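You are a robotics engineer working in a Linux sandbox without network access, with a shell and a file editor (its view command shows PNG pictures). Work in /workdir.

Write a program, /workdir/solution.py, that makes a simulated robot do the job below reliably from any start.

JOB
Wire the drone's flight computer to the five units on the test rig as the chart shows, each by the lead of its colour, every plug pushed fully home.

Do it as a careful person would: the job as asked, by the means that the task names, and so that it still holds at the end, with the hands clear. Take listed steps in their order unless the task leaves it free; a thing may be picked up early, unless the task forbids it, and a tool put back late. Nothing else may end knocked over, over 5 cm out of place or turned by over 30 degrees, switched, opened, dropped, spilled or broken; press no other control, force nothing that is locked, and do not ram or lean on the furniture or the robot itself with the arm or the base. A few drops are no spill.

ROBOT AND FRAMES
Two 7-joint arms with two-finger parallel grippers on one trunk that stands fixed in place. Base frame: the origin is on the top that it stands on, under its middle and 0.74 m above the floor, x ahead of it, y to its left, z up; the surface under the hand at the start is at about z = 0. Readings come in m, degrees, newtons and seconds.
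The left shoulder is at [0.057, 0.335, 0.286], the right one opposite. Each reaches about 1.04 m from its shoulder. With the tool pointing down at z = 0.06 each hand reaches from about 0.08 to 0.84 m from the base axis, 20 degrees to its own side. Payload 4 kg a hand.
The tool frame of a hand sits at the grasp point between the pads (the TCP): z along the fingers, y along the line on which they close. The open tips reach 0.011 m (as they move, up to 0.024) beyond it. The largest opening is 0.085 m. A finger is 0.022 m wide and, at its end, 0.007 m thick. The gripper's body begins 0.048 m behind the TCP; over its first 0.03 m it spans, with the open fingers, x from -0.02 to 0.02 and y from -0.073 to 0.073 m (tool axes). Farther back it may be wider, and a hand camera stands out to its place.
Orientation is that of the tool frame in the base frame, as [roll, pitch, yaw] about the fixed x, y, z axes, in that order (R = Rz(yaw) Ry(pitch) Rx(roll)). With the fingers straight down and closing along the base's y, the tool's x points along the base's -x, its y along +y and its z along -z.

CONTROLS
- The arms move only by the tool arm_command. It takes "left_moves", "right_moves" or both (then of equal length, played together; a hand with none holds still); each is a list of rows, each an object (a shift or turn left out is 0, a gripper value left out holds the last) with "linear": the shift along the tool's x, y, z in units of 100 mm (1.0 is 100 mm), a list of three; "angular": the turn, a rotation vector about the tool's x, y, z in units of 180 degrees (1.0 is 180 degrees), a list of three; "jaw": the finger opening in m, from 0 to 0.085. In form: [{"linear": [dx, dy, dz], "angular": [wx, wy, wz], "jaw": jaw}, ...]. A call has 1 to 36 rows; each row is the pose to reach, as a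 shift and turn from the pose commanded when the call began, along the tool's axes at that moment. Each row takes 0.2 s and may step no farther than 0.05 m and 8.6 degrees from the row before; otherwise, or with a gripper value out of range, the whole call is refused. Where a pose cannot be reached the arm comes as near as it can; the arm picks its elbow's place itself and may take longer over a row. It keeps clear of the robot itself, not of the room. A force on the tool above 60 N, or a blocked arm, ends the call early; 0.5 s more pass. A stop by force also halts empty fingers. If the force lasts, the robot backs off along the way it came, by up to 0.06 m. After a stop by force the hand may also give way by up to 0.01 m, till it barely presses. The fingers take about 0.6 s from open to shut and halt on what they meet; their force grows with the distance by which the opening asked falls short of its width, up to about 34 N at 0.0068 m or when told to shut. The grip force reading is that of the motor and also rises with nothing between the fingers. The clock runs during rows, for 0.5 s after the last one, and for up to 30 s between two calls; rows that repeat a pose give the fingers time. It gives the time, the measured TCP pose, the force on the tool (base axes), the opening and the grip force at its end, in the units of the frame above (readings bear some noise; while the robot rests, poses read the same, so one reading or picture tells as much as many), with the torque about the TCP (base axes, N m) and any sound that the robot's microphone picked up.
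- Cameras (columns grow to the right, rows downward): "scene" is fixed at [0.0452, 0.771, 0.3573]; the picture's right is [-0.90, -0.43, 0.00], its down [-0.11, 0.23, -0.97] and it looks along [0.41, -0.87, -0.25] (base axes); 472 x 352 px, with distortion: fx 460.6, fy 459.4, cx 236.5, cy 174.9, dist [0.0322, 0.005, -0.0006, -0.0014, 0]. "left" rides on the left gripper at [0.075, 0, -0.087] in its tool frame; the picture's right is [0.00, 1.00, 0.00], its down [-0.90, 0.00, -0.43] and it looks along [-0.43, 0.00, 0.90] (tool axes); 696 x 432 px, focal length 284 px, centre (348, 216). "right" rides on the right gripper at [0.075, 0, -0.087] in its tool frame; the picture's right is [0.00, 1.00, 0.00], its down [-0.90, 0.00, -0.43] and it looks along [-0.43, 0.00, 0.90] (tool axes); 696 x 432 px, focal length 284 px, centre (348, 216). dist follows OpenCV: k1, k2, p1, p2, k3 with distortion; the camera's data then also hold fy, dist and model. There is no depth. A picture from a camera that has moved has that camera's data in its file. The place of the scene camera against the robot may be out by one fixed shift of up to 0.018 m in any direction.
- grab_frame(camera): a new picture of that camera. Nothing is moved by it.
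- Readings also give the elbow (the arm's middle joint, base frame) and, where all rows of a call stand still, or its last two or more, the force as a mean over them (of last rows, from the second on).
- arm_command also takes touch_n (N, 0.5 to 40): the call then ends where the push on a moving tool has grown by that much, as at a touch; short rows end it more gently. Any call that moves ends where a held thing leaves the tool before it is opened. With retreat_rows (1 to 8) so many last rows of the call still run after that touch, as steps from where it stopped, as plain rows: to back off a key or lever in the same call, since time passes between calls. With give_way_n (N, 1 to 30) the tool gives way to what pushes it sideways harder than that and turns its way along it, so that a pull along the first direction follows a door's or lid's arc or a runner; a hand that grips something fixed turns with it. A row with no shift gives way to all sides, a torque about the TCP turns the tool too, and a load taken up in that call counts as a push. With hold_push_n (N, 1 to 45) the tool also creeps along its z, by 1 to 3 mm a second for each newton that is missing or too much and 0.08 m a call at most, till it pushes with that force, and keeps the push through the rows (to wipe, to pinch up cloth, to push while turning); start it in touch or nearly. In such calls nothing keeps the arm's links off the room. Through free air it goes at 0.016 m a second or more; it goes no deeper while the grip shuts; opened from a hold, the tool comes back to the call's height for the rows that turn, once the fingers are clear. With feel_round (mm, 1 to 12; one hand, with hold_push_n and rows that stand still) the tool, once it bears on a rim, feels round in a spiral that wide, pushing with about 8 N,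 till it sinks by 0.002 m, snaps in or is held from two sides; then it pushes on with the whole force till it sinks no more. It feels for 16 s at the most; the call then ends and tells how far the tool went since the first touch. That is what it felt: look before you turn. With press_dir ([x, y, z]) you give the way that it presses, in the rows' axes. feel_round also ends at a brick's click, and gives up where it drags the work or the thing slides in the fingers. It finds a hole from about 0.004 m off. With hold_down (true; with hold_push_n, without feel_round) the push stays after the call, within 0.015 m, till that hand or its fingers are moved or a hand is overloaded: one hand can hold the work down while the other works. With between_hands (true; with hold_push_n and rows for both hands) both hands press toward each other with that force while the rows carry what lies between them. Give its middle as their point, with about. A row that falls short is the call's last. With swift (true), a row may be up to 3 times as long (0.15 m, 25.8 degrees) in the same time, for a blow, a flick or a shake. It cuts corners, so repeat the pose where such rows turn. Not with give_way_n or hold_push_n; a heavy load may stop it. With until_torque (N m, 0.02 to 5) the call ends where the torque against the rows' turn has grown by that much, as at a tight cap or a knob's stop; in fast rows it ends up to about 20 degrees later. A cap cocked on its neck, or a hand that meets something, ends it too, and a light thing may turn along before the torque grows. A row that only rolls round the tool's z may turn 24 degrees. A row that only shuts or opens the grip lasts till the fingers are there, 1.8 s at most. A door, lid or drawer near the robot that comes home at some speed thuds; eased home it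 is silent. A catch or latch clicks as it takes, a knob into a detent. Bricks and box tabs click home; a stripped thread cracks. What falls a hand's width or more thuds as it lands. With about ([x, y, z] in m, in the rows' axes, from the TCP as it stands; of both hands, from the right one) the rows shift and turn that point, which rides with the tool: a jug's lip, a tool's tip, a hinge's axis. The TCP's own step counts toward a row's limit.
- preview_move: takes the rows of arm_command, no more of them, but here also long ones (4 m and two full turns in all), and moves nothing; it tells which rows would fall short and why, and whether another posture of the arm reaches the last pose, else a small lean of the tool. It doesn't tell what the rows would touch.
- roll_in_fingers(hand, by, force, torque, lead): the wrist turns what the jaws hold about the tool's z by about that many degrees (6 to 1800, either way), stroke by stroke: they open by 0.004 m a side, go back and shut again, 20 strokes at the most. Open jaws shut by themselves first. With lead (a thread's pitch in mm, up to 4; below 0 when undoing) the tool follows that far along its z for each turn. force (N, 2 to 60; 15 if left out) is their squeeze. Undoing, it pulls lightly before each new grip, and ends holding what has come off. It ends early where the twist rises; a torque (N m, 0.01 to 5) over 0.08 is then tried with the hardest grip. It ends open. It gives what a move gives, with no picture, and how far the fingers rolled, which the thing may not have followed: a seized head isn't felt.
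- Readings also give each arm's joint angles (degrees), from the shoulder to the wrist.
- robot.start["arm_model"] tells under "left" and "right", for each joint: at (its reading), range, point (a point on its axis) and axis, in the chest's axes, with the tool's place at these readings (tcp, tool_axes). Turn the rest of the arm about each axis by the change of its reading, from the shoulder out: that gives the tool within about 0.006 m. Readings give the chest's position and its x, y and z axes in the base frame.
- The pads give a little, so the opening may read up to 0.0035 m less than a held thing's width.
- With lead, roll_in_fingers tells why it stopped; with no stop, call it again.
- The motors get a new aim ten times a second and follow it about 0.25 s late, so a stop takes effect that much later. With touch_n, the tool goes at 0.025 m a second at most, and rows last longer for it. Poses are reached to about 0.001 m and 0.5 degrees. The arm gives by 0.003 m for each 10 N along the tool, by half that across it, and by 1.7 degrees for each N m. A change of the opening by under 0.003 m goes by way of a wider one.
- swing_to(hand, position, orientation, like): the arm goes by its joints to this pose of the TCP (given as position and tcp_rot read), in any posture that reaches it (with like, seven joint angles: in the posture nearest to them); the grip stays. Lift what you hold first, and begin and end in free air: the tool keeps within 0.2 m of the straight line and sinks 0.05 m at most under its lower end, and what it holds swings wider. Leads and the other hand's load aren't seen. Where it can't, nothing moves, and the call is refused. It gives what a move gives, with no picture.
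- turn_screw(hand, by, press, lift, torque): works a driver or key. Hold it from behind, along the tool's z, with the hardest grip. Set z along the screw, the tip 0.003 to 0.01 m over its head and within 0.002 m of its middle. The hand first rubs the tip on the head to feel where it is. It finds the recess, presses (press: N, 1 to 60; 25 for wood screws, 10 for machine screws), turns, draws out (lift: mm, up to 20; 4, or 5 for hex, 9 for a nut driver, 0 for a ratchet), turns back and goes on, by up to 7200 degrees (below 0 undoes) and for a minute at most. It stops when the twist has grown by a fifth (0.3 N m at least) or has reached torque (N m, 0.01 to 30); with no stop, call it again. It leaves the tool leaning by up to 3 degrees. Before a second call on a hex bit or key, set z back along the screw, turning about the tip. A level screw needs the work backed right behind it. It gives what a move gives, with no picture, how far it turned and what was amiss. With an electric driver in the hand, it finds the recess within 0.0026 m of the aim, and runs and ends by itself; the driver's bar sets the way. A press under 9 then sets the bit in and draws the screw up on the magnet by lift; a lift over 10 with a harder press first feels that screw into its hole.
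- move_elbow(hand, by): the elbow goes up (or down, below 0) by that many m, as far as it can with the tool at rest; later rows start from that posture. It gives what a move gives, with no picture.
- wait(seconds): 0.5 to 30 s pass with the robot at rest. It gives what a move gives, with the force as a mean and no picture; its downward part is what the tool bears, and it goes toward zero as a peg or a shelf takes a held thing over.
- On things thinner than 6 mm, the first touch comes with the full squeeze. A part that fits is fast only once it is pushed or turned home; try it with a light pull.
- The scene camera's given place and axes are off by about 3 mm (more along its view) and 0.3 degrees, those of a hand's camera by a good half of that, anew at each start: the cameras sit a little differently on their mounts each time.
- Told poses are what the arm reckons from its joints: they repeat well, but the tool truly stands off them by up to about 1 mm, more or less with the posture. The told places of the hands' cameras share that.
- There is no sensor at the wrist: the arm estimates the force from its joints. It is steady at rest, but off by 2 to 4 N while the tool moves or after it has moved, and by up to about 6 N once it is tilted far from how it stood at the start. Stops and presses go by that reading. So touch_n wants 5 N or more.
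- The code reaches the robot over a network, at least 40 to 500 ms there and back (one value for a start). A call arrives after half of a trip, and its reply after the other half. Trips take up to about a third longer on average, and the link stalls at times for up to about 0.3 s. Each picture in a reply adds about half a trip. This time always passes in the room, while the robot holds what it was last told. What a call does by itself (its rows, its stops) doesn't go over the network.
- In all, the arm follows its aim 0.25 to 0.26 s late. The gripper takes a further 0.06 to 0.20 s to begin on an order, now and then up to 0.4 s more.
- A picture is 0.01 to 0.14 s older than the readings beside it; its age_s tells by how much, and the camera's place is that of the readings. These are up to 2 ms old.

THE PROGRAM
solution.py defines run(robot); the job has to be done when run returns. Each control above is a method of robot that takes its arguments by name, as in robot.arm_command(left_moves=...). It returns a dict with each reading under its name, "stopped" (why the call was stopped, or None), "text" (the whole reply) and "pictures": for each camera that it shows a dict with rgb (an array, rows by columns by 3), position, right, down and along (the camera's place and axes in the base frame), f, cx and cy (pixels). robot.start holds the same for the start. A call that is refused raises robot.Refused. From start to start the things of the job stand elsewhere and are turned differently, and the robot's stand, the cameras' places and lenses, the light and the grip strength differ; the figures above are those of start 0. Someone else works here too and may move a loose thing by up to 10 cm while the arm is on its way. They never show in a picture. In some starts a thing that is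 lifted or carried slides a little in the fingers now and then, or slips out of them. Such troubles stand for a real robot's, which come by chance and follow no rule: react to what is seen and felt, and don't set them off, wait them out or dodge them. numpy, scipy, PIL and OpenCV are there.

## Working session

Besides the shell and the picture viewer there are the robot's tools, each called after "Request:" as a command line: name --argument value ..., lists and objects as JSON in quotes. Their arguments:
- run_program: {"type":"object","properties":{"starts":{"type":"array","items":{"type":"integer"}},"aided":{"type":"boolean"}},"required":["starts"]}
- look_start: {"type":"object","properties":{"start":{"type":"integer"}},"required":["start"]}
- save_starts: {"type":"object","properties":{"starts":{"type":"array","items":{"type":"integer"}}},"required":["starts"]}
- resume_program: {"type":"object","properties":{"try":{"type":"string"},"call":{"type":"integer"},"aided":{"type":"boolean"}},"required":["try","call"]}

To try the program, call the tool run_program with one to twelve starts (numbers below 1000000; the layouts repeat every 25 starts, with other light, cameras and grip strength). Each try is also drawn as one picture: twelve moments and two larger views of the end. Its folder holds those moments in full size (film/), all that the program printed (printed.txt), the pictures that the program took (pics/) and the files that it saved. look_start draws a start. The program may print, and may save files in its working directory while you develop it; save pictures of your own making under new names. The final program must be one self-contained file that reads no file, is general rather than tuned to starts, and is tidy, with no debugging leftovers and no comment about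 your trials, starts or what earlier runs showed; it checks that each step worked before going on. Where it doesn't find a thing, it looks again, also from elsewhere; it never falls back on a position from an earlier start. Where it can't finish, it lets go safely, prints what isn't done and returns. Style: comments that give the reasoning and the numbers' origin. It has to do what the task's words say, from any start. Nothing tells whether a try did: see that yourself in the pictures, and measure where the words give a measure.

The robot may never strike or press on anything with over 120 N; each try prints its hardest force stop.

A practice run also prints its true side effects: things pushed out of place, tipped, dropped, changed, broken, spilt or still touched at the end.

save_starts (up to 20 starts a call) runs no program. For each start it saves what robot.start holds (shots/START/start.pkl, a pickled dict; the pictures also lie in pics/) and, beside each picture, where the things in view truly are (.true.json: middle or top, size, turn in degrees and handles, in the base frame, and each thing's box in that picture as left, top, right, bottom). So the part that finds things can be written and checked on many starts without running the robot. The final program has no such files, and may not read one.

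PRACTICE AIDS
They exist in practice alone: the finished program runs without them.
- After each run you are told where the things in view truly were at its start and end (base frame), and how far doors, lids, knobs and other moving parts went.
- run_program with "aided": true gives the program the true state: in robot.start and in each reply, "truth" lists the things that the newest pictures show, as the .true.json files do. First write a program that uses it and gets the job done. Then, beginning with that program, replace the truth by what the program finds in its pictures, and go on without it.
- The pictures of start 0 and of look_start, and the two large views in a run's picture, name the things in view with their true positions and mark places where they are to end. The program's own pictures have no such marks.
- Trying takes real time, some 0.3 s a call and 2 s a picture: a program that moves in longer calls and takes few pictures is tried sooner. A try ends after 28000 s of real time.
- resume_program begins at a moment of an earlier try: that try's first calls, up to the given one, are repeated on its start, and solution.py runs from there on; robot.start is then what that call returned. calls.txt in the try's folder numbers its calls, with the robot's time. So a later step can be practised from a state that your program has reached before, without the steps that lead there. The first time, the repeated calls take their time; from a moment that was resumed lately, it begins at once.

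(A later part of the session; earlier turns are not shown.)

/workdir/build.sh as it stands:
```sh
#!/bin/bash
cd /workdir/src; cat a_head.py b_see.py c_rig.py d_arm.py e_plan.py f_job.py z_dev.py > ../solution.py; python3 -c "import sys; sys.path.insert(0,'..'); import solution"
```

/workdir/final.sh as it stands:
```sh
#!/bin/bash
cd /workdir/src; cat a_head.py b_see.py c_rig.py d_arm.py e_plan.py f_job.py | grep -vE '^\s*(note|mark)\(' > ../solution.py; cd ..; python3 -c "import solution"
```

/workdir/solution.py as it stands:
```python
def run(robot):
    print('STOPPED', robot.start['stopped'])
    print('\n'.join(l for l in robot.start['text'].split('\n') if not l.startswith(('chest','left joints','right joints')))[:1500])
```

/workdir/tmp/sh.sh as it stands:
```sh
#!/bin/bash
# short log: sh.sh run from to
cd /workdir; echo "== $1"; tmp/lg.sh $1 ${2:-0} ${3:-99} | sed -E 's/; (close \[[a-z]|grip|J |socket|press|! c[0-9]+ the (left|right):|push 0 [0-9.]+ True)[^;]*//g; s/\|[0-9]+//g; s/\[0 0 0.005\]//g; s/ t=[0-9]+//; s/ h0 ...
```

Request:
resume_program --try "025_start318" --call 246

```text
start 318: the program ran to its end; ended at 400 s after 0 calls; force stops 0; side effects: rig white lead a is still touched; picture: runs/029_start318/film.png
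truly, at the start (base frame, m): blue lead middle [0.222, 0.168, 0.003]; blue plug middle [0.34, 0.158, 0.005], turned -109.0 degrees; blue plug middle [0.322, 0.105, 0.005], turned -109.0 degrees; white lead middle [0.235, -0.271, 0.003]; white plug middle [0.341, -0.219, 0.005], turned -78.0 degrees; white plug middle [0.352, -0.274, 0.005], turned -78.0 degrees; green lead middle [0.221, 0.275, 0.002]; green plug middle [0.336, 0.297, 0.005], turned -93.0 degrees; green plug middle [0.332, 0.241, 0.005], turned -93.0 degrees; yellow lead middle [0.302, -0.006, 0.003]; yellow plug middle [0.421, -0.005, 0.007], turned -103.0 degrees; yellow plug middle [0.409, -0.059, 0.007], turned -103.0 degrees; red lead middle [0.172, -0.01, 0.004]; red plug middle [0.29, -0.018, 0.007], turned -107.0 degrees; red plug middle [0.272, -0.071, 0.006], turned -108.0 degrees; wiring chart middle [0.667, -0.046, 0.133], turned -90.0 degrees
truly, at the end (base frame, m): blue lead middle [0.335, 0.169, 0.02]; blue plug middle [0.434, 0.28, 0.036], turned -90.0 degrees; blue plug middle [0.434, 0.058, 0.036], turned -90.0 degrees; white lead middle [0.286, 0.097, 0.015]; white plug middle [0.434, 0.15, 0.04], turned -90.0 degrees; white plug middle [0.279, -0.066, 0.005], turned -170.0 degrees; green lead middle [0.257, 0.345, 0.002]; green plug middle [0.369, 0.39, 0.005], turned -76.0 degrees; green plug middle [0.369, 0.327, 0.005], turned -88.0 degrees; yellow lead middle [0.336, -0.156, 0.019]; yellow plug middle [0.437, -0.044, 0.037], turned -90.0 degrees; yellow plug middle [0.437, -0.27, 0.036], turned -91.0 degrees; red lead middle [0.352, -0.222, 0.02]; red plug middle [0.434, -0.078, 0.037], turned -89.0 degrees; wiring chart middle [0.667, -0.046, 0.133], turned -90.0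 degrees
STOPPED stopped in row 2 (left hand): it sank and bears again, or is held from two sides; the commanded pose is now the measured one
clock: 400.3
left_position: [0.4251, 0.1502, 0.0577]
left_tcp_rot: [179.8, -2.8, 179.7]
left_contact_force: [0.2, 1.0, -1.8]
left_mean force: [-8.41, 0.73, 0.64]
left_torque: [-0.17, -0.07, -0.08]
left_gripper_width: 0.0167
left_finger_force: 39.8
left_joint angles: [-9.9, 51.3, -56.9, 109.0, 52.0, 53.6, 107.3]
left_elbow: [0.379, 0.3939, 0.5529]
right_position: [0.4901, -0.0793, 0.0957]
right_tcp_rot: [-179.2, 0.1, 162.0]
right_contact_force: [0.2, -0.2, 3.2]
right_mean force: [-7.31, -16.82, 32.62]
right_torque: [-0.07, 0.07, 0.19]
right_gripper_width: 0.0
right_finger_force: 32.2
right_joint angles: [5.8, 46.9, -42.5, 91.3, 36.7, 57.1, 101.8]
right_elbow: [0.3639, -0.3059, 0.576]
the left tool went since the first touch: [0.0079, -0.0003, 0.001]
heard: snap
stopped in row 2 (left hand): it sank and bears again, or is held from two sides; the commanded pose is now the measured one
```

```bash
cd /workdir; ./final.sh; md5sum solution.py tmp/final_v1.py; grep -h '^    !' runs/026_start318/log.txt | cut -c1-260 | head -70
```

```text
0b9a83fcff4681a60246dd79f636c62b  solution.py
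0b9a83fcff4681a60246dd79f636c62b  tmp/final_v1.py
    ! c104 the right: [0.0072, -0.0001, 0.0009]
    ! c120 the right: [0.0068, -0.0001, 0.001]
    ! c144 the right: [0.0067, -0.0001, 0.0009]
    ! c153 the left: [0.0068, 0.0001, 0.0011]
    ! c169 the left: [0.0071, 0.0, 0.001]
    ! c209 the left: [0.0077, 0.0, 0.0016]
    ! c243 the left: [0.0053, 0.0002, 0.0032]
    ! c247 the left: [0.0066, -0.0001, 0.001]
    ! c256 the right: [0.0072, 0.0007, 0.0011]
    ! c290 the right: [0.0055, 0.0006, 0.0008]
    ! c299 the left: [0.0067, -0.0004, 0.0011]
```

```bash
cd /workdir; grep -l -E "60 N|force on the tool|above" runs/*/log.txt | head; grep -h -E "^    !" runs/024*/log.txt runs/026*/log.txt | sed -E 's/c[0-9]+ //; s/-?[0-9]+(\.[0-9]+)?/N/g' | sort | uniq -c | sort -rn | cut -c1-250 | head -20; ls runs/025_start318/pics | grep png | tr '\n' ' '
```

```text
runs/010_start0/log.txt
runs/010_start16/log.txt
runs/010_start9/log.txt
runs/011_start0/log.txt
runs/011_start16/log.txt
runs/011_start6/log.txt
runs/011_start9/log.txt
runs/022_start10/log.txt
     72     ! the left: [N, N, N]
     65     ! the right: [N, N, N]
000_left.png 000_right.png 000_scene.png 004_right.png 006_left.png 007_right.png 010_left.png 011_right.png 014_right.png 025_left.png 026_right.png 028_left.png 029_right.png 032_right.png 043_left.png 044_right.png 046_left.png 047_right.png 050_right.png 061_left.png 062_right.png 064_left.png 065_right.png 068_right.png 079_left.png 080_right.png 083_left.png 084_right.png 087_right.png 098_left.png 099_right.png 101_right.png 112_left.png 113_right.png 116_right.png 122_right.png 131_left.png 132_right.png 135_right.png 141_right.png 150_left.png 151_right.png 153_right.png 160_left.png 162_left.png 169_right.png 179_left.png 187_left.png 188_right.png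 190_left.png 197_left.png 205_left.png 206_right.png 208_left.png 218_left.png 219_right.png 221_left.png 222_right.png 224_left.png 234_left.png 235_right.png 237_left.png 244_left.png 251_left.png 252_right.png 255_right.png 264_left.png 265_right.png 268_right.png 274_left.png 281_left.png 295_right.png 302_left.png 303_right.png 306_left.png 315_left.png 316_right.png 318_left.png 325_right.png 331_right.png 341_left.png 348_left.png 349_right.png 417_left.png 418_right.png 
```

```bash
cd /workdir/runs/025_start318/pics; python3 - <<'E'
from PIL import Image
n=['179_left','274_left','341_left','331_right']
im=Image.new('RGB',(1280,800))
for i,k in enumerate(n):
    p=Image.open(k+'.png').crop((188,110,508,310)).resize((640,400),Image.LANCZOS)
    im.paste(p,((i%2)*640,(i//2)*400))
im.save('/workdir/tmp/m1.png')
E
cd /workdir; grep -h -E "60 N|force on the tool|above" runs/022_start10/log.txt runs/011_start6/log.txt | cut -c1-400; grep -n -B3 -A3 "press" runs/026_start318/log.txt | tail -30
```

```text
    ! c383 heard: pop stopped in row 3 (left hand): the force on the tool passed its limit at 60 N (the readings are from after the stop); the commanded pose is now the measured one
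    TEXT stopped in row 21 (right hand): the force on the tool changed by as much as was asked; the commanded pose now lies on the row's line, as far along as the tool got
123-    ! c299 the left: [0.0067, -0.0004, 0.0011]
124-    push 0 9 True
125-#17 t=495 c304 none    | 
126:    press LAN 0.0152 -0.7 [ 1. -1. -2.]
127:    press USB-C 0.0139 0.7 [ 2. -2. -0.]
128:    press USB 1 0.017 0.8 [ 1. -3. -2.]
129:    press RADIO 0.017 0.7 [-1. -1.  0.]
130:    press CAMERA 0.017 0.5 [ 2. -2. -1.]
131:    press POWER 0.0121 0.5 [1. 1. 0.]
132:    press LIDAR 0.0152 0.5 [ 1.  0. -0.]
133:    press PILOT 0.0139 1.3 [2. 1. 0.]
134:    press DC IN 0.0121 0.5 [ 0.  2. -1.]
135:    press USB 2 0.017 0.1 [ 1.  1. -0.]
136-#18 t=604 c369 none    | 
```

View /workdir/tmp/m1.png

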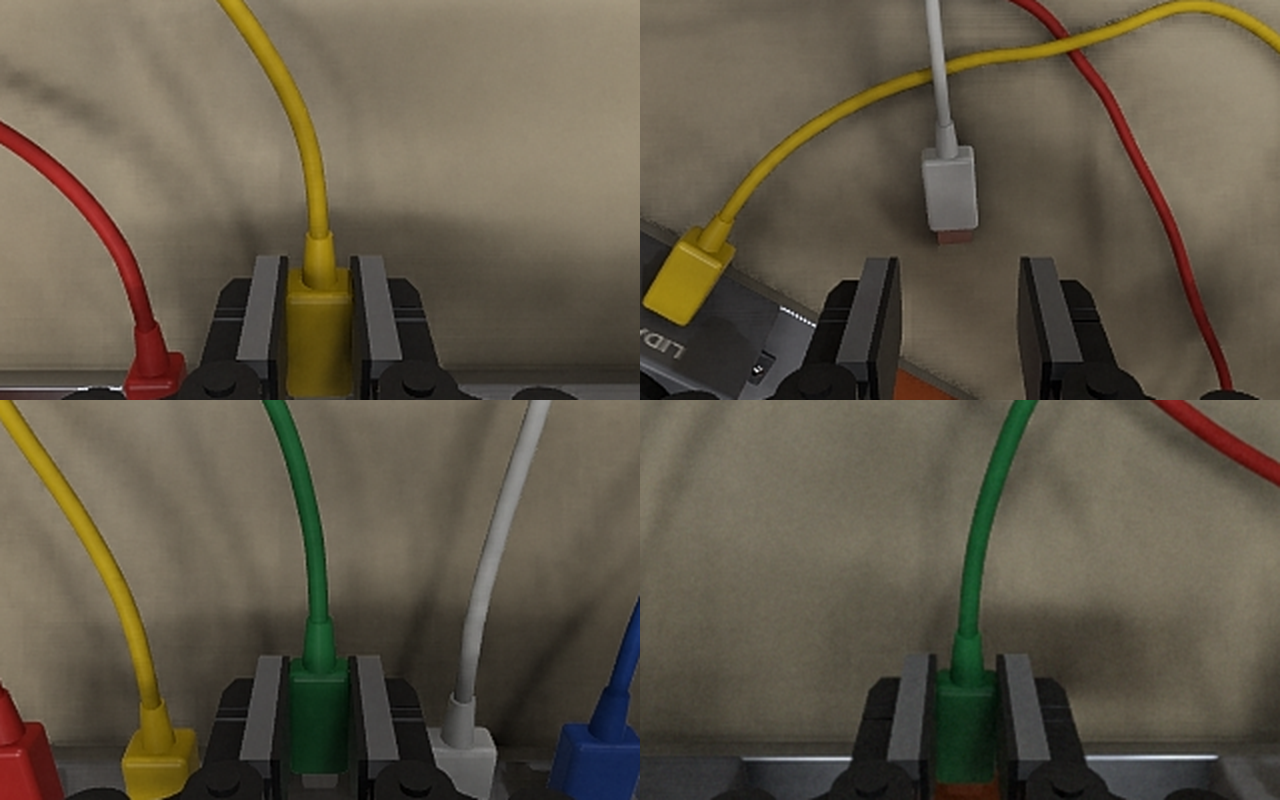

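```bash
cd /workdir; ./build.sh; grep -n "DROP=" solution.py
```

```text
1365:PRE=[]; DROP=1e-9; REC=[]; LINES=[]; STATE={}
```

Request:
run_program --starts '[343,368,393,418,443,468,320,345,341,346,348,349]' --aided false

```text
start 343: the program ran to its end; ended at 554 s after 369 calls; force stops 0; side effects: none; picture: runs/030_start343/film.png
truly, at the start (base frame, m): blue lead middle [0.222, 0.168, 0.003]; blue plug middle [0.34, 0.158, 0.005], turned -109.0 degrees; blue plug middle [0.322, 0.105, 0.005], turned -109.0 degrees; white lead middle [0.235, -0.271, 0.003]; white plug middle [0.341, -0.219, 0.005], turned -78.0 degrees; white plug middle [0.352, -0.274, 0.005], turned -78.0 degrees; green lead middle [0.221, 0.275, 0.002]; green plug middle [0.336, 0.297, 0.005], turned -93.0 degrees; green plug middle [0.332, 0.241, 0.005], turned -93.0 degrees; yellow lead middle [0.302, -0.006, 0.003]; yellow plug middle [0.421, -0.005, 0.007], turned -103.0 degrees; yellow plug middle [0.409, -0.059, 0.007], turned -103.0 degrees; red lead middle [0.172, -0.01, 0.004]; red plug middle [0.29, -0.018, 0.007], turned -107.0 degrees; red plug middle [0.272, -0.071, 0.006], turned -108.0 degrees; wiring chart middle [0.667, -0.046, 0.133], turned -90.0 degrees
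truly, at the end (base frame, m): blue lead middle [0.334, 0.17, 0.02]; blue plug middle [0.434, 0.28, 0.036], turned -90.0 degrees; blue plug middle [0.434, 0.059, 0.036], turned -91.0 degrees; white lead middle [0.324, 0.088, 0.02]; white plug middle [0.434, 0.15, 0.036], turned -90.0 degrees; white plug middle [0.434, 0.024, 0.036], turned -90.0 degrees; green lead middle [0.328, -0.093, 0.02]; green plug middle [0.434, -0.01, 0.036], turned -89.0 degrees; green plug middle [0.434, -0.175, 0.037], turned -90.0 degrees; yellow lead middle [0.336, -0.157, 0.019]; yellow plug middle [0.437, -0.044, 0.036], turned -90.0 degrees; yellow plug middle [0.437, -0.27, 0.036], turned -90.0 degrees; red lead middle [0.352, -0.221, 0.02]; red plug middle [0.434, -0.078, 0.037], turned -90.0 degrees; red plug middle [0.434, -0.365, 0.037], turned -90.0 degrees; stapler arm middle [0.641, 0.58, 0.041], turned to -0.0 degrees (shut 0.0, open 9.0)
truly, parts that move: stapler arm turns from 0 (shut) to 9 (open) degrees: -0 at the start, -0 to -0 on the way, -0 at the end
cycles 18 t 553.7

start 368: the program ran to its end; ended at 578 s after 368 calls; force stops 0; side effects: none; picture: runs/030_start368/film.png
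truly, at the start (base frame, m): blue lead middle [0.222, 0.168, 0.003]; blue plug middle [0.34, 0.158, 0.005], turned -109.0 degrees; blue plug middle [0.322, 0.105, 0.005], turned -109.0 degrees; white lead middle [0.235, -0.271, 0.003]; white plug middle [0.341, -0.219, 0.005], turned -78.0 degrees; white plug middle [0.352, -0.274, 0.005], turned -78.0 degrees; green lead middle [0.221, 0.275, 0.002]; green plug middle [0.336, 0.297, 0.005], turned -93.0 degrees; green plug middle [0.332, 0.241, 0.005], turned -93.0 degrees; yellow lead middle [0.302, -0.006, 0.003]; yellow plug middle [0.421, -0.005, 0.007], turned -103.0 degrees; yellow plug middle [0.409, -0.059, 0.007], turned -103.0 degrees; red lead middle [0.172, -0.01, 0.004]; red plug middle [0.29, -0.018, 0.007], turned -107.0 degrees; red plug middle [0.272, -0.071, 0.006], turned -108.0 degrees; wiring chart middle [0.667, -0.046, 0.133], turned -90.0 degrees
truly, at the end (base frame, m): blue lead middle [0.335, 0.17, 0.019]; blue plug middle [0.434, 0.28, 0.036], turned -90.0 degrees; blue plug middle [0.434, 0.058, 0.036], turned -90.0 degrees; white lead middle [0.324, 0.088, 0.019]; white plug middle [0.434, 0.15, 0.036], turned -90.0 degrees; white plug middle [0.434, 0.024, 0.036], turned -90.0 degrees; green lead middle [0.328, -0.092, 0.02]; green plug middle [0.434, -0.01, 0.036], turned -90.0 degrees; green plug middle [0.434, -0.175, 0.037], turned -91.0 degrees; yellow lead middle [0.336, -0.157, 0.019]; yellow plug middle [0.437, -0.044, 0.037], turned -90.0 degrees; yellow plug middle [0.437, -0.27, 0.036], turned -90.0 degrees; red lead middle [0.353, -0.221, 0.02]; red plug middle [0.434, -0.078, 0.036], turned -90.0 degrees; red plug middle [0.434, -0.365, 0.036], turned -90.0 degrees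; stapler arm middle [0.641, 0.58, 0.041], turned to -0.0 degrees (shut 0.0, open 9.0)
truly, parts that move: stapler arm turns from 0 (shut) to 9 (open) degrees: -0 at the start, -0 to -0 on the way, -0 at the end
cycles 18 t 578.0

start 393: the program ran to its end; ended at 631 s after 369 calls; force stops 0; side effects: none; picture: runs/030_start393/film.png
truly, at the start (base frame, m): blue lead middle [0.222, 0.168, 0.003]; blue plug middle [0.34, 0.158, 0.005], turned -109.0 degrees; blue plug middle [0.322, 0.105, 0.005], turned -109.0 degrees; white lead middle [0.235, -0.271, 0.003]; white plug middle [0.341, -0.219, 0.005], turned -78.0 degrees; white plug middle [0.352, -0.274, 0.005], turned -78.0 degrees; green lead middle [0.221, 0.275, 0.002]; green plug middle [0.336, 0.297, 0.005], turned -93.0 degrees; green plug middle [0.332, 0.241, 0.005], turned -93.0 degrees; yellow lead middle [0.302, -0.006, 0.003]; yellow plug middle [0.421, -0.005, 0.007], turned -103.0 degrees; yellow plug middle [0.409, -0.059, 0.007], turned -103.0 degrees; red lead middle [0.172, -0.01, 0.004]; red plug middle [0.29, -0.018, 0.007], turned -107.0 degrees; red plug middle [0.272, -0.071, 0.006], turned -108.0 degrees; wiring chart middle [0.667, -0.046, 0.133], turned -90.0 degrees
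truly, at the end (base frame, m): blue lead middle [0.335, 0.17, 0.02]; blue plug middle [0.434, 0.28, 0.037], turned -90.0 degrees; blue plug middle [0.434, 0.058, 0.036], turned -91.0 degrees; white lead middle [0.324, 0.087, 0.019]; white plug middle [0.434, 0.15, 0.036], turned -90.0 degrees; white plug middle [0.434, 0.024, 0.036], turned -90.0 degrees; green lead middle [0.328, -0.093, 0.019]; green plug middle [0.434, -0.01, 0.036], turned -90.0 degrees; green plug middle [0.434, -0.175, 0.036], turned -90.0 degrees; yellow lead middle [0.336, -0.157, 0.019]; yellow plug middle [0.437, -0.044, 0.036], turned -90.0 degrees; yellow plug middle [0.437, -0.27, 0.036], turned -90.0 degrees; red lead middle [0.353, -0.221, 0.02]; red plug middle [0.434, -0.078, 0.036], turned -90.0 degrees; red plug middle [0.434, -0.365, 0.036], turned -90.0 degrees; stapler arm middle [0.641, 0.58, 0.041], turned to -0.0 degrees (shut 0.0, open 9.0)
truly, parts that move: stapler arm turns from 0 (shut) to 9 (open) degrees: -0 at the start, -0 to -0 on the way, -0 at the end
cycles 18 t 630.6

start 418: the program ran to its end; ended at 568 s after 365 calls; force stops 0; side effects: none; picture: runs/030_start418/film.png
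truly, at the start (base frame, m): blue lead middle [0.222, 0.168, 0.003]; blue plug middle [0.34, 0.158, 0.005], turned -109.0 degrees; blue plug middle [0.322, 0.105, 0.005], turned -109.0 degrees; white lead middle [0.235, -0.271, 0.003]; white plug middle [0.341, -0.219, 0.005], turned -78.0 degrees; white plug middle [0.352, -0.274, 0.005], turned -78.0 degrees; green lead middle [0.221, 0.275, 0.002]; green plug middle [0.336, 0.297, 0.005], turned -93.0 degrees; green plug middle [0.332, 0.241, 0.005], turned -93.0 degrees; yellow lead middle [0.302, -0.006, 0.003]; yellow plug middle [0.421, -0.005, 0.007], turned -103.0 degrees; yellow plug middle [0.409, -0.059, 0.007], turned -103.0 degrees; red lead middle [0.172, -0.01, 0.004]; red plug middle [0.29, -0.018, 0.007], turned -107.0 degrees; red plug middle [0.272, -0.071, 0.006], turned -108.0 degrees; wiring chart middle [0.667, -0.046, 0.133], turned -90.0 degrees
truly, at the end (base frame, m): blue lead middle [0.335, 0.17, 0.02]; blue plug middle [0.434, 0.28, 0.037], turned -90.0 degrees; blue plug middle [0.434, 0.058, 0.036], turned -91.0 degrees; white lead middle [0.324, 0.086, 0.019]; white plug middle [0.434, 0.15, 0.037], turned -90.0 degrees; white plug middle [0.434, 0.024, 0.036], turned -90.0 degrees; green lead middle [0.328, -0.094, 0.019]; green plug middle [0.434, -0.011, 0.036], turned -88.0 degrees; green plug middle [0.434, -0.175, 0.036], turned -90.0 degrees; yellow lead middle [0.337, -0.158, 0.019]; yellow plug middle [0.437, -0.044, 0.036], turned -90.0 degrees; yellow plug middle [0.437, -0.27, 0.036], turned -90.0 degrees; red lead middle [0.352, -0.222, 0.019]; red plug middle [0.434, -0.078, 0.036], turned -89.0 degrees; red plug middle [0.434, -0.365, 0.036], turned -90.0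 degrees; stapler arm middle [0.641, 0.58, 0.041], turned to -0.0 degrees (shut 0.0, open 9.0)
truly, parts that move: stapler arm turns from 0 (shut) to 9 (open) degrees: -0 at the start, -0 to -0 on the way, -0 at the end
cycles 18 t 568.1

start 443: the program ran to its end; ended at 580 s after 351 calls; force stops 0; side effects: none; picture: runs/030_start443/film.png
truly, at the start (base frame, m): blue lead middle [0.222, 0.168, 0.003]; blue plug middle [0.34, 0.158, 0.005], turned -109.0 degrees; blue plug middle [0.322, 0.105, 0.005], turned -109.0 degrees; white lead middle [0.235, -0.271, 0.003]; white plug middle [0.341, -0.219, 0.005], turned -78.0 degrees; white plug middle [0.352, -0.274, 0.005], turned -78.0 degrees; green lead middle [0.221, 0.275, 0.002]; green plug middle [0.336, 0.297, 0.005], turned -93.0 degrees; green plug middle [0.332, 0.241, 0.005], turned -93.0 degrees; yellow lead middle [0.302, -0.006, 0.003]; yellow plug middle [0.421, -0.005, 0.007], turned -103.0 degrees; yellow plug middle [0.409, -0.059, 0.007], turned -103.0 degrees; red lead middle [0.172, -0.01, 0.004]; red plug middle [0.29, -0.018, 0.007], turned -107.0 degrees; red plug middle [0.272, -0.071, 0.006], turned -108.0 degrees; wiring chart middle [0.667, -0.046, 0.133], turned -90.0 degrees
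truly, at the end (base frame, m): blue lead middle [0.335, 0.169, 0.02]; blue plug middle [0.434, 0.28, 0.037], turned -90.0 degrees; blue plug middle [0.434, 0.058, 0.036], turned -90.0 degrees; white lead middle [0.324, 0.087, 0.02]; white plug middle [0.434, 0.15, 0.037], turned -90.0 degrees; white plug middle [0.434, 0.024, 0.036], turned -90.0 degrees; green lead middle [0.328, -0.092, 0.02]; green plug middle [0.434, -0.01, 0.036], turned -90.0 degrees; green plug middle [0.434, -0.175, 0.037], turned -91.0 degrees; yellow lead middle [0.337, -0.157, 0.019]; yellow plug middle [0.437, -0.044, 0.036], turned -90.0 degrees; yellow plug middle [0.437, -0.27, 0.036], turned -90.0 degrees; red lead middle [0.353, -0.222, 0.019]; red plug middle [0.434, -0.078, 0.037], turned -90.0 degrees; red plug middle [0.434, -0.365, 0.036], turned -90.0 degrees; stapler arm middle [0.641, 0.58, 0.041], turned to -0.0 degrees (shut 0.0, open 9.0)
truly, parts that move: stapler arm turns from 0 (shut) to 9 (open) degrees: -0 at the start, -0 to -0 on the way, -0 at the end
cycles 17 t 579.9

start 468: the program ran to its end; ended at 606 s after 369 calls; force stops 0; side effects: none; picture: runs/030_start468/film.png
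truly, at the start (base frame, m): blue lead middle [0.222, 0.168, 0.003]; blue plug middle [0.34, 0.158, 0.005], turned -109.0 degrees; blue plug middle [0.322, 0.105, 0.005], turned -109.0 degrees; white lead middle [0.235, -0.271, 0.003]; white plug middle [0.341, -0.219, 0.005], turned -78.0 degrees; white plug middle [0.352, -0.274, 0.005], turned -78.0 degrees; green lead middle [0.221, 0.275, 0.002]; green plug middle [0.336, 0.297, 0.005], turned -93.0 degrees; green plug middle [0.332, 0.241, 0.005], turned -93.0 degrees; yellow lead middle [0.302, -0.006, 0.003]; yellow plug middle [0.421, -0.005, 0.007], turned -103.0 degrees; yellow plug middle [0.409, -0.059, 0.007], turned -103.0 degrees; red lead middle [0.172, -0.01, 0.004]; red plug middle [0.29, -0.018, 0.007], turned -107.0 degrees; red plug middle [0.272, -0.071, 0.006], turned -108.0 degrees; wiring chart middle [0.667, -0.046, 0.133], turned -90.0 degrees
truly, at the end (base frame, m): blue lead middle [0.335, 0.17, 0.02]; blue plug middle [0.434, 0.28, 0.037], turned -90.0 degrees; blue plug middle [0.434, 0.058, 0.036], turned -90.0 degrees; white lead middle [0.324, 0.089, 0.019]; white plug middle [0.434, 0.15, 0.036], turned -90.0 degrees; white plug middle [0.434, 0.024, 0.036], turned -90.0 degrees; green lead middle [0.328, -0.093, 0.02]; green plug middle [0.434, -0.01, 0.036], turned -90.0 degrees; green plug middle [0.434, -0.175, 0.037], turned -90.0 degrees; yellow lead middle [0.336, -0.158, 0.019]; yellow plug middle [0.437, -0.045, 0.036], turned -88.0 degrees; yellow plug middle [0.437, -0.27, 0.036], turned -90.0 degrees; red lead middle [0.353, -0.221, 0.02]; red plug middle [0.434, -0.078, 0.036], turned -90.0 degrees; red plug middle [0.434, -0.365, 0.037], turned -90.0 degrees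; stapler arm middle [0.641, 0.58, 0.041], turned to -0.0 degrees (shut 0.0, open 9.0)
truly, parts that move: stapler arm turns from 0 (shut) to 9 (open) degrees: -0 at the start, -0 to -0 on the way, -0 at the end
cycles 18 t 605.9

start 320: the program ran to its end; ended at 561 s after 355 calls; force stops 0; side effects: none; picture: runs/030_start320/film.png
truly, at the start (base frame, m): blue lead middle [0.258, 0.069, 0.003]; blue plug middle [0.34, 0.154, 0.005], turned -58.0 degrees; blue plug middle [0.37, 0.106, 0.005], turned -58.0 degrees; white lead middle [0.241, -0.219, 0.003]; white plug middle [0.358, -0.213, 0.005], turned -101.0 degrees; white plug middle [0.348, -0.268, 0.005], turned -101.0 degrees; green lead middle [0.249, 0.332, 0.002]; green plug middle [0.364, 0.31, 0.005], turned -115.0 degrees; green plug middle [0.34, 0.259, 0.005], turned -115.0 degrees; yellow lead middle [0.229, -0.074, 0.003]; yellow plug middle [0.346, -0.081, 0.007], turned -103.0 degrees; yellow plug middle [0.334, -0.136, 0.007], turned -103.0 degrees; red lead middle [0.133, -0.15, 0.003]; red plug middle [0.247, -0.121, 0.006], turned -89.0 degrees; red plug middle [0.248, -0.176, 0.006], turned -92.0 degrees; wiring chart middle [0.61, -0.101, 0.133], turned -89.0 degrees
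truly, at the end (base frame, m): blue lead middle [0.284, 0.12, 0.019]; blue plug middle [0.384, 0.23, 0.037], turned -90.0 degrees; blue plug middle [0.384, 0.008, 0.036], turned -91.0 degrees; white lead middle [0.274, 0.037, 0.02]; white plug middle [0.384, 0.1, 0.037], turned -90.0 degrees; white plug middle [0.384, -0.026, 0.036], turned -90.0 degrees; green lead middle [0.278, -0.144, 0.02]; green plug middle [0.384, -0.061, 0.036], turned -88.0 degrees; green plug middle [0.384, -0.225, 0.037], turned -90.0 degrees; yellow lead middle [0.287, -0.205, 0.019]; yellow plug middle [0.387, -0.094, 0.036], turned -89.0 degrees; yellow plug middle [0.387, -0.32, 0.036], turned -90.0 degrees; red lead middle [0.302, -0.271, 0.019]; red plug middle [0.384, -0.128, 0.036], turned -90.0 degrees; red plug middle [0.384, -0.415, 0.037], turned -90.0 degrees; stapler arm middle [0.591, 0.53, 0.041], turned to -0.0 degrees (shut 0.0, open 9.0)
truly, parts that move: stapler arm turns from 0 (shut) to 9 (open) degrees: -0 at the start, -0 to -0 on the way, -0 at the end
cycles 17 t 560.6

start 345: the program ran to its end; ended at 496 s after 322 calls; force stops 0; side effects: none; picture: runs/030_start345/film.png
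truly, at the start (base frame, m): blue lead middle [0.258, 0.069, 0.003]; blue plug middle [0.34, 0.154, 0.005], turned -58.0 degrees; blue plug middle [0.37, 0.106, 0.005], turned -58.0 degrees; white lead middle [0.241, -0.219, 0.003]; white plug middle [0.358, -0.213, 0.005], turned -101.0 degrees; white plug middle [0.348, -0.268, 0.005], turned -101.0 degrees; green lead middle [0.249, 0.332, 0.002]; green plug middle [0.364, 0.31, 0.005], turned -115.0 degrees; green plug middle [0.34, 0.259, 0.005], turned -115.0 degrees; yellow lead middle [0.229, -0.074, 0.003]; yellow plug middle [0.346, -0.081, 0.007], turned -103.0 degrees; yellow plug middle [0.334, -0.136, 0.007], turned -103.0 degrees; red lead middle [0.133, -0.15, 0.003]; red plug middle [0.247, -0.121, 0.006], turned -89.0 degrees; red plug middle [0.248, -0.176, 0.006], turned -92.0 degrees; wiring chart middle [0.61, -0.101, 0.133], turned -89.0 degrees
truly, at the end (base frame, m): blue lead middle [0.285, 0.12, 0.02]; blue plug middle [0.384, 0.23, 0.036], turned -90.0 degrees; blue plug middle [0.384, 0.008, 0.037], turned -90.0 degrees; white lead middle [0.274, 0.038, 0.019]; white plug middle [0.384, 0.1, 0.036], turned -90.0 degrees; white plug middle [0.384, -0.026, 0.036], turned -90.0 degrees; green lead middle [0.278, -0.142, 0.019]; green plug middle [0.384, -0.06, 0.036], turned -90.0 degrees; green plug middle [0.384, -0.225, 0.035], turned -90.0 degrees; yellow lead middle [0.287, -0.204, 0.019]; yellow plug middle [0.387, -0.094, 0.036], turned -90.0 degrees; yellow plug middle [0.387, -0.32, 0.036], turned -90.0 degrees; red lead middle [0.303, -0.271, 0.02]; red plug middle [0.384, -0.128, 0.036], turned -90.0 degrees; red plug middle [0.384, -0.415, 0.036], turned -90.0 degrees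; stapler arm middle [0.591, 0.53, 0.041], turned to -0.0 degrees (shut 0.0, open 9.0)
truly, parts that move: stapler arm turns from 0 (shut) to 9 (open) degrees: -0 at the start, -0 to -0 on the way, -0 at the end
cycles 14 t 496.3

start 341: the program ran to its end; ended at 767 s after 379 calls; force stops 0; side effects: none; picture: runs/030_start341/film.png
truly, at the start (base frame, m): blue lead middle [0.173, 0.062, 0.003]; blue plug middle [0.283, 0.02, 0.005], turned -125.0 degrees; blue plug middle [0.251, -0.026, 0.005], turned -125.0 degrees; white lead middle [0.237, -0.274, 0.003]; white plug middle [0.354, -0.289, 0.005], turned -111.0 degrees; white plug middle [0.334, -0.341, 0.005], turned -111.0 degrees; green lead middle [0.184, 0.194, 0.002]; green plug middle [0.289, 0.244, 0.005], turned -79.0 degrees; green plug middle [0.3, 0.189, 0.005], turned -79.0 degrees; yellow lead middle [0.198, -0.181, 0.004]; yellow plug middle [0.309, -0.144, 0.007], turned -84.0 degrees; yellow plug middle [0.316, -0.2, 0.007], turned -84.0 degrees; red lead middle [0.125, -0.124, 0.003]; red plug middle [0.24, -0.103, 0.006], turned -93.0 degrees; red plug middle [0.237, -0.159, 0.006], turned -93.0 degrees; wiring chart middle [0.602, -0.101, 0.133], turned -89.0 degrees
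truly, at the end (base frame, m): blue lead middle [0.285, 0.07, 0.02]; blue plug middle [0.384, 0.18, 0.036], turned -90.0 degrees; blue plug middle [0.384, -0.042, 0.036], turned -90.0 degrees; white lead middle [0.274, -0.013, 0.02]; white plug middle [0.384, 0.05, 0.037], turned -90.0 degrees; white plug middle [0.384, -0.076, 0.036], turned -90.0 degrees; green lead middle [0.278, -0.193, 0.019]; green plug middle [0.384, -0.11, 0.037], turned -90.0 degrees; green plug middle [0.384, -0.275, 0.036], turned -90.0 degrees; yellow lead middle [0.285, -0.256, 0.019]; yellow plug middle [0.387, -0.144, 0.036], turned -89.0 degrees; yellow plug middle [0.387, -0.37, 0.036], turned -90.0 degrees; red lead middle [0.31, -0.323, 0.027]; red plug middle [0.384, -0.465, 0.037], turned -90.0 degrees; red plug middle [0.384, -0.178, 0.036], turned -89.0 degrees; stapler arm middle [0.591, 0.48, 0.041], turned to -0.0 degrees (shut 0.0, open 9.0)
truly, parts that move: stapler arm turns from 0 (shut) to 9 (open) degrees: -0 at the start, -0 to -0 on the way, -0 at the end
cycles 19 t 766.8

start 346: the program ran to its end; ended at 652 s after 370 calls; force stops 0; side effects: none; picture: runs/030_start346/film.png
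truly, at the start (base frame, m): blue lead middle [0.227, 0.201, 0.003]; blue plug middle [0.338, 0.239, 0.005], turned -85.0 degrees; blue plug middle [0.344, 0.183, 0.005], turned -85.0 degrees; white lead middle [0.284, -0.161, 0.004]; white plug middle [0.403, -0.191, 0.005], turned -117.0 degrees; white plug middle [0.367, -0.239, 0.005], turned -114.0 degrees; green lead middle [0.236, 0.305, 0.002]; green plug middle [0.344, 0.349, 0.005], turned -82.0 degrees; green plug middle [0.352, 0.293, 0.005], turned -82.0 degrees; yellow lead middle [0.23, 0.116, 0.003]; yellow plug middle [0.349, 0.104, 0.007], turned -109.0 degrees; yellow plug middle [0.331, 0.051, 0.007], turned -109.0 degrees; red lead middle [0.266, -0.132, 0.003]; red plug middle [0.374, -0.083, 0.006], turned -80.0 degrees; red plug middle [0.384, -0.138, 0.006], turned -80.0 degrees; wiring chart middle [0.651, 0.012, 0.133], turned -90.0 degrees
truly, at the end (base frame, m): blue lead middle [0.335, 0.22, 0.019]; blue plug middle [0.434, 0.33, 0.037], turned -90.0 degrees; blue plug middle [0.434, 0.108, 0.035], turned -90.0 degrees; white lead middle [0.324, 0.139, 0.019]; white plug middle [0.434, 0.2, 0.036], turned -90.0 degrees; white plug middle [0.434, 0.074, 0.036], turned -90.0 degrees; green lead middle [0.328, -0.043, 0.019]; green plug middle [0.434, 0.039, 0.036], turned -89.0 degrees; green plug middle [0.434, -0.125, 0.036], turned -90.0 degrees; yellow lead middle [0.336, -0.107, 0.019]; yellow plug middle [0.437, 0.006, 0.036], turned -90.0 degrees; yellow plug middle [0.437, -0.22, 0.036], turned -90.0 degrees; red lead middle [0.353, -0.171, 0.02]; red plug middle [0.434, -0.028, 0.037], turned -90.0 degrees; red plug middle [0.434, -0.315, 0.037], turned -90.0 degrees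; stapler arm middle [0.641, 0.63, 0.041], turned to -0.0 degrees (shut 0.0, open 9.0)
truly, parts that move: stapler arm turns from 0 (shut) to 9 (open) degrees: -0 at the start, -0 to -0 on the way, -0 at the end
cycles 18 t 651.5

start 348: the program ran to its end; ended at 582 s after 387 calls; force stops 0; side effects: none; picture: runs/030_start348/film.png
truly, at the start (base frame, m): blue lead middle [0.212, 0.102, 0.003]; blue plug middle [0.327, 0.104, 0.005], turned -100.0 degrees; blue plug middle [0.322, 0.062, 0.005], turned -99.0 degrees; white lead middle [0.293, -0.248, 0.003]; white plug middle [0.406, -0.282, 0.005], turned -121.0 degrees; white plug middle [0.377, -0.33, 0.005], turned -121.0 degrees; green lead middle [0.187, 0.203, 0.002]; green plug middle [0.271, 0.284, 0.005], turned -59.0 degrees; green plug middle [0.299, 0.236, 0.005], turned -59.0 degrees; yellow lead middle [0.291, -0.013, 0.004]; yellow plug middle [0.402, 0.027, 0.007], turned -84.0 degrees; yellow plug middle [0.411, -0.025, 0.007], turned -85.0 degrees; red lead middle [0.27, -0.06, 0.004]; red plug middle [0.386, -0.076, 0.006], turned -113.0 degrees; red plug middle [0.367, -0.129, 0.006], turned -113.0 degrees; wiring chart middle [0.653, -0.003, 0.133], turned -91.0 degrees
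truly, at the end (base frame, m): blue lead middle [0.334, 0.17, 0.02]; blue plug middle [0.434, 0.28, 0.037], turned -90.0 degrees; blue plug middle [0.434, 0.058, 0.036], turned -91.0 degrees; white lead middle [0.324, 0.088, 0.019]; white plug middle [0.434, 0.15, 0.036], turned -90.0 degrees; white plug middle [0.434, 0.024, 0.036], turned -90.0 degrees; green lead middle [0.328, -0.093, 0.019]; green plug middle [0.434, -0.01, 0.036], turned -89.0 degrees; green plug middle [0.434, -0.175, 0.036], turned -90.0 degrees; yellow lead middle [0.336, -0.157, 0.02]; yellow plug middle [0.437, -0.044, 0.036], turned -90.0 degrees; yellow plug middle [0.437, -0.27, 0.037], turned -90.0 degrees; red lead middle [0.353, -0.221, 0.02]; red plug middle [0.434, -0.078, 0.037], turned -90.0 degrees; red plug middle [0.434, -0.365, 0.037], turned -90.0 degrees; stapler arm middle [0.641, 0.58, 0.041], turned to -0.0 degrees (shut 0.0, open 9.0)
truly, parts that move: stapler arm turns from 0 (shut) to 9 (open) degrees: -0 at the start, -0 to -0 on the way, -0 at the end
cycles 19 t 581.7

start 349: the program ran to its end; ended at 638 s after 387 calls; force stops 0; side effects: none; picture: runs/030_start349/film.png
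truly, at the start (base frame, m): blue lead middle [0.309, 0.059, 0.003]; blue plug middle [0.427, 0.052, 0.005], turned -107.0 degrees; blue plug middle [0.411, -0.002, 0.005], turned -107.0 degrees; white lead middle [0.263, -0.373, 0.003]; white plug middle [0.375, -0.337, 0.005], turned -86.0 degrees; white plug middle [0.379, -0.393, 0.005], turned -86.0 degrees; green lead middle [0.259, 0.267, 0.002]; green plug middle [0.369, 0.228, 0.005], turned -124.0 degrees; green plug middle [0.338, 0.181, 0.005], turned -124.0 degrees; yellow lead middle [0.265, -0.141, 0.004]; yellow plug middle [0.385, -0.115, 0.007], turned -91.0 degrees; yellow plug middle [0.377, -0.168, 0.007], turned -89.0 degrees; red lead middle [0.276, -0.213, 0.004]; red plug middle [0.39, -0.23, 0.006], turned -111.0 degrees; red plug middle [0.374, -0.283, 0.006], turned -112.0 degrees; wiring chart middle [0.649, -0.118, 0.133], turned -90.0 degrees
truly, at the end (base frame, m): blue lead middle [0.335, 0.069, 0.02]; blue plug middle [0.434, 0.18, 0.037], turned -89.0 degrees; blue plug middle [0.434, -0.042, 0.036], turned -90.0 degrees; white lead middle [0.324, -0.013, 0.02]; white plug middle [0.434, 0.05, 0.037], turned -90.0 degrees; white plug middle [0.434, -0.077, 0.036], turned -88.0 degrees; green lead middle [0.328, -0.194, 0.019]; green plug middle [0.434, -0.111, 0.036], turned -88.0 degrees; green plug middle [0.434, -0.275, 0.036], turned -90.0 degrees; yellow lead middle [0.336, -0.257, 0.019]; yellow plug middle [0.437, -0.144, 0.037], turned -90.0 degrees; yellow plug middle [0.437, -0.37, 0.036], turned -90.0 degrees; red lead middle [0.353, -0.321, 0.02]; red plug middle [0.434, -0.178, 0.037], turned -90.0 degrees; red plug middle [0.434, -0.465, 0.036], turned -90.0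 degrees; stapler arm middle [0.641, 0.48, 0.041], turned to -0.0 degrees (shut 0.0, open 9.0)
truly, parts that move: stapler arm turns from 0 (shut) to 9 (open) degrees: -0 at the start, -0 to -0 on the way, -0 at the end
cycles 19 t 638.0
```

```bash
cd /workdir; ./final.sh; md5sum solution.py; for r in $(ls runs | grep ^030); do W=230 tmp/sh.sh $r | grep -E "^==|False|draw|one hand|landed|lost|!"; done; grep -h -E "^    !" runs/030*/log.txt | sed -E 's/c[0-9]+ //; s/-?[0-9]+(\.[0-9]+)?/N/g' | sort | uniq -c | sort -rn | cut -c1-250 | head; grep -h "^    press" runs/030*/log.txt runs/024*/log.txt | awk '{print $0}' | python3 -c "
import sys,re,collections
d=collections.defaultdict(list)
for l in sys.stdin:
    m=re.match(r'\s+press (.*?) (0\.\d+|0) (-?[\d.e-]+) \[(.*)\]',l)
    d[m[1]].append((float(m[2]),float(m[3]),max(abs(float(x)) for x in m[4].split())))
for k,v in d.items(): print(k,len(v),[ (min(c),max(c)) for c in zip(*v)])
"; grep -n "note('press" src/f_job.py
```

```text
0b9a83fcff4681a60246dd79f636c62b  solution.py
== 030_start320
== 030_start341
== 030_start343
#14 c225 w(-80,-458,-44E) -> USB 2 r h0.2 + w(-54,-205,22) -> RADIO l h0.2  ; push 0 12 False ; push 12 12.4 True 
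== 030_start345
#11 c190 w(-86,-452,-45E) -> USB 2 r h0.2 + w(-55,-206,20) -> RADIO l h0.2  ; push 0 5.6 False ; push 12 7 True 
== 030_start346
#14 c226 w(-76,-463,-39E) -> USB 2 r h0.2 + w(-67,-207,36) -> RADIO l h0.2  ; push 0 7.3 False ; push 12 10.7 True 
== 030_start348
#15 c243 w(-86,-453,-44E) -> USB 2 r h0.2 + w(-55,-205,23) -> RADIO l h0.2  ; push 0 9.6 False ; push 12 11.5 True 
== 030_start349
== 030_start368
#14 c224 w(-81,-456,-45E) -> USB 2 r h0.2 + w(-55,-206,22) -> RADIO l h0.2  ; push 0 12.6 False ; push 12 14.3 True 
== 030_start393
#14 c225 w(-80,-458,-43E) -> USB 2 r h0.2 + w(-54,-204,22) -> RADIO l h0.2  ; push 0 8.5 False ; push 12 9.7 True 
== 030_start418
== 030_start443
== 030_start468
#14 c225 w(-81,-458,-44E) -> USB 2 r h0.2 + w(-58,-206,21) -> RADIO l h0.2  ; push 0 6.4 False ; push 12 8 True 
     65     ! the left: [N, N, N]
     62     ! the right: [N, N, N]
LAN 24 [(0.0147, 0.0154), (-0.6, 1.0), (0.0, 5.0)]
USB-C 24 [(0.0139, 0.0141), (-0.7, 1.1), (0.0, 4.0)]
USB 1 24 [(0.0166, 0.0173), (-0.2, 0.9), (0.0, 4.0)]
RADIO 24 [(0.0166, 0.0173), (-0.9, 2.0), (0.0, 4.0)]
CAMERA 24 [(0.0166, 0.0173), (-0.6, 1.7), (1.0, 4.0)]
POWER 24 [(0.0118, 0.0122), (-0.6, 0.6), (1.0, 3.0)]
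LIDAR 24 [(0.0147, 0.0154), (-0.3, 1.2), (0.0, 5.0)]
PILOT 24 [(0.0139, 0.0141), (-0.4, 1.6), (1.0, 4.0)]
DC IN 24 [(0.0118, 0.0122), (-0.5, 1.0), (1.0, 3.0)]
USB 2 24 [(0.0166, 0.0173), (-0.5, 1.6), (1.0, 4.0)]
292:                note('press', socket, arm.opening, round((arm.pose[0] - pose[0]) * 1000, 1), arm.force.round())
```

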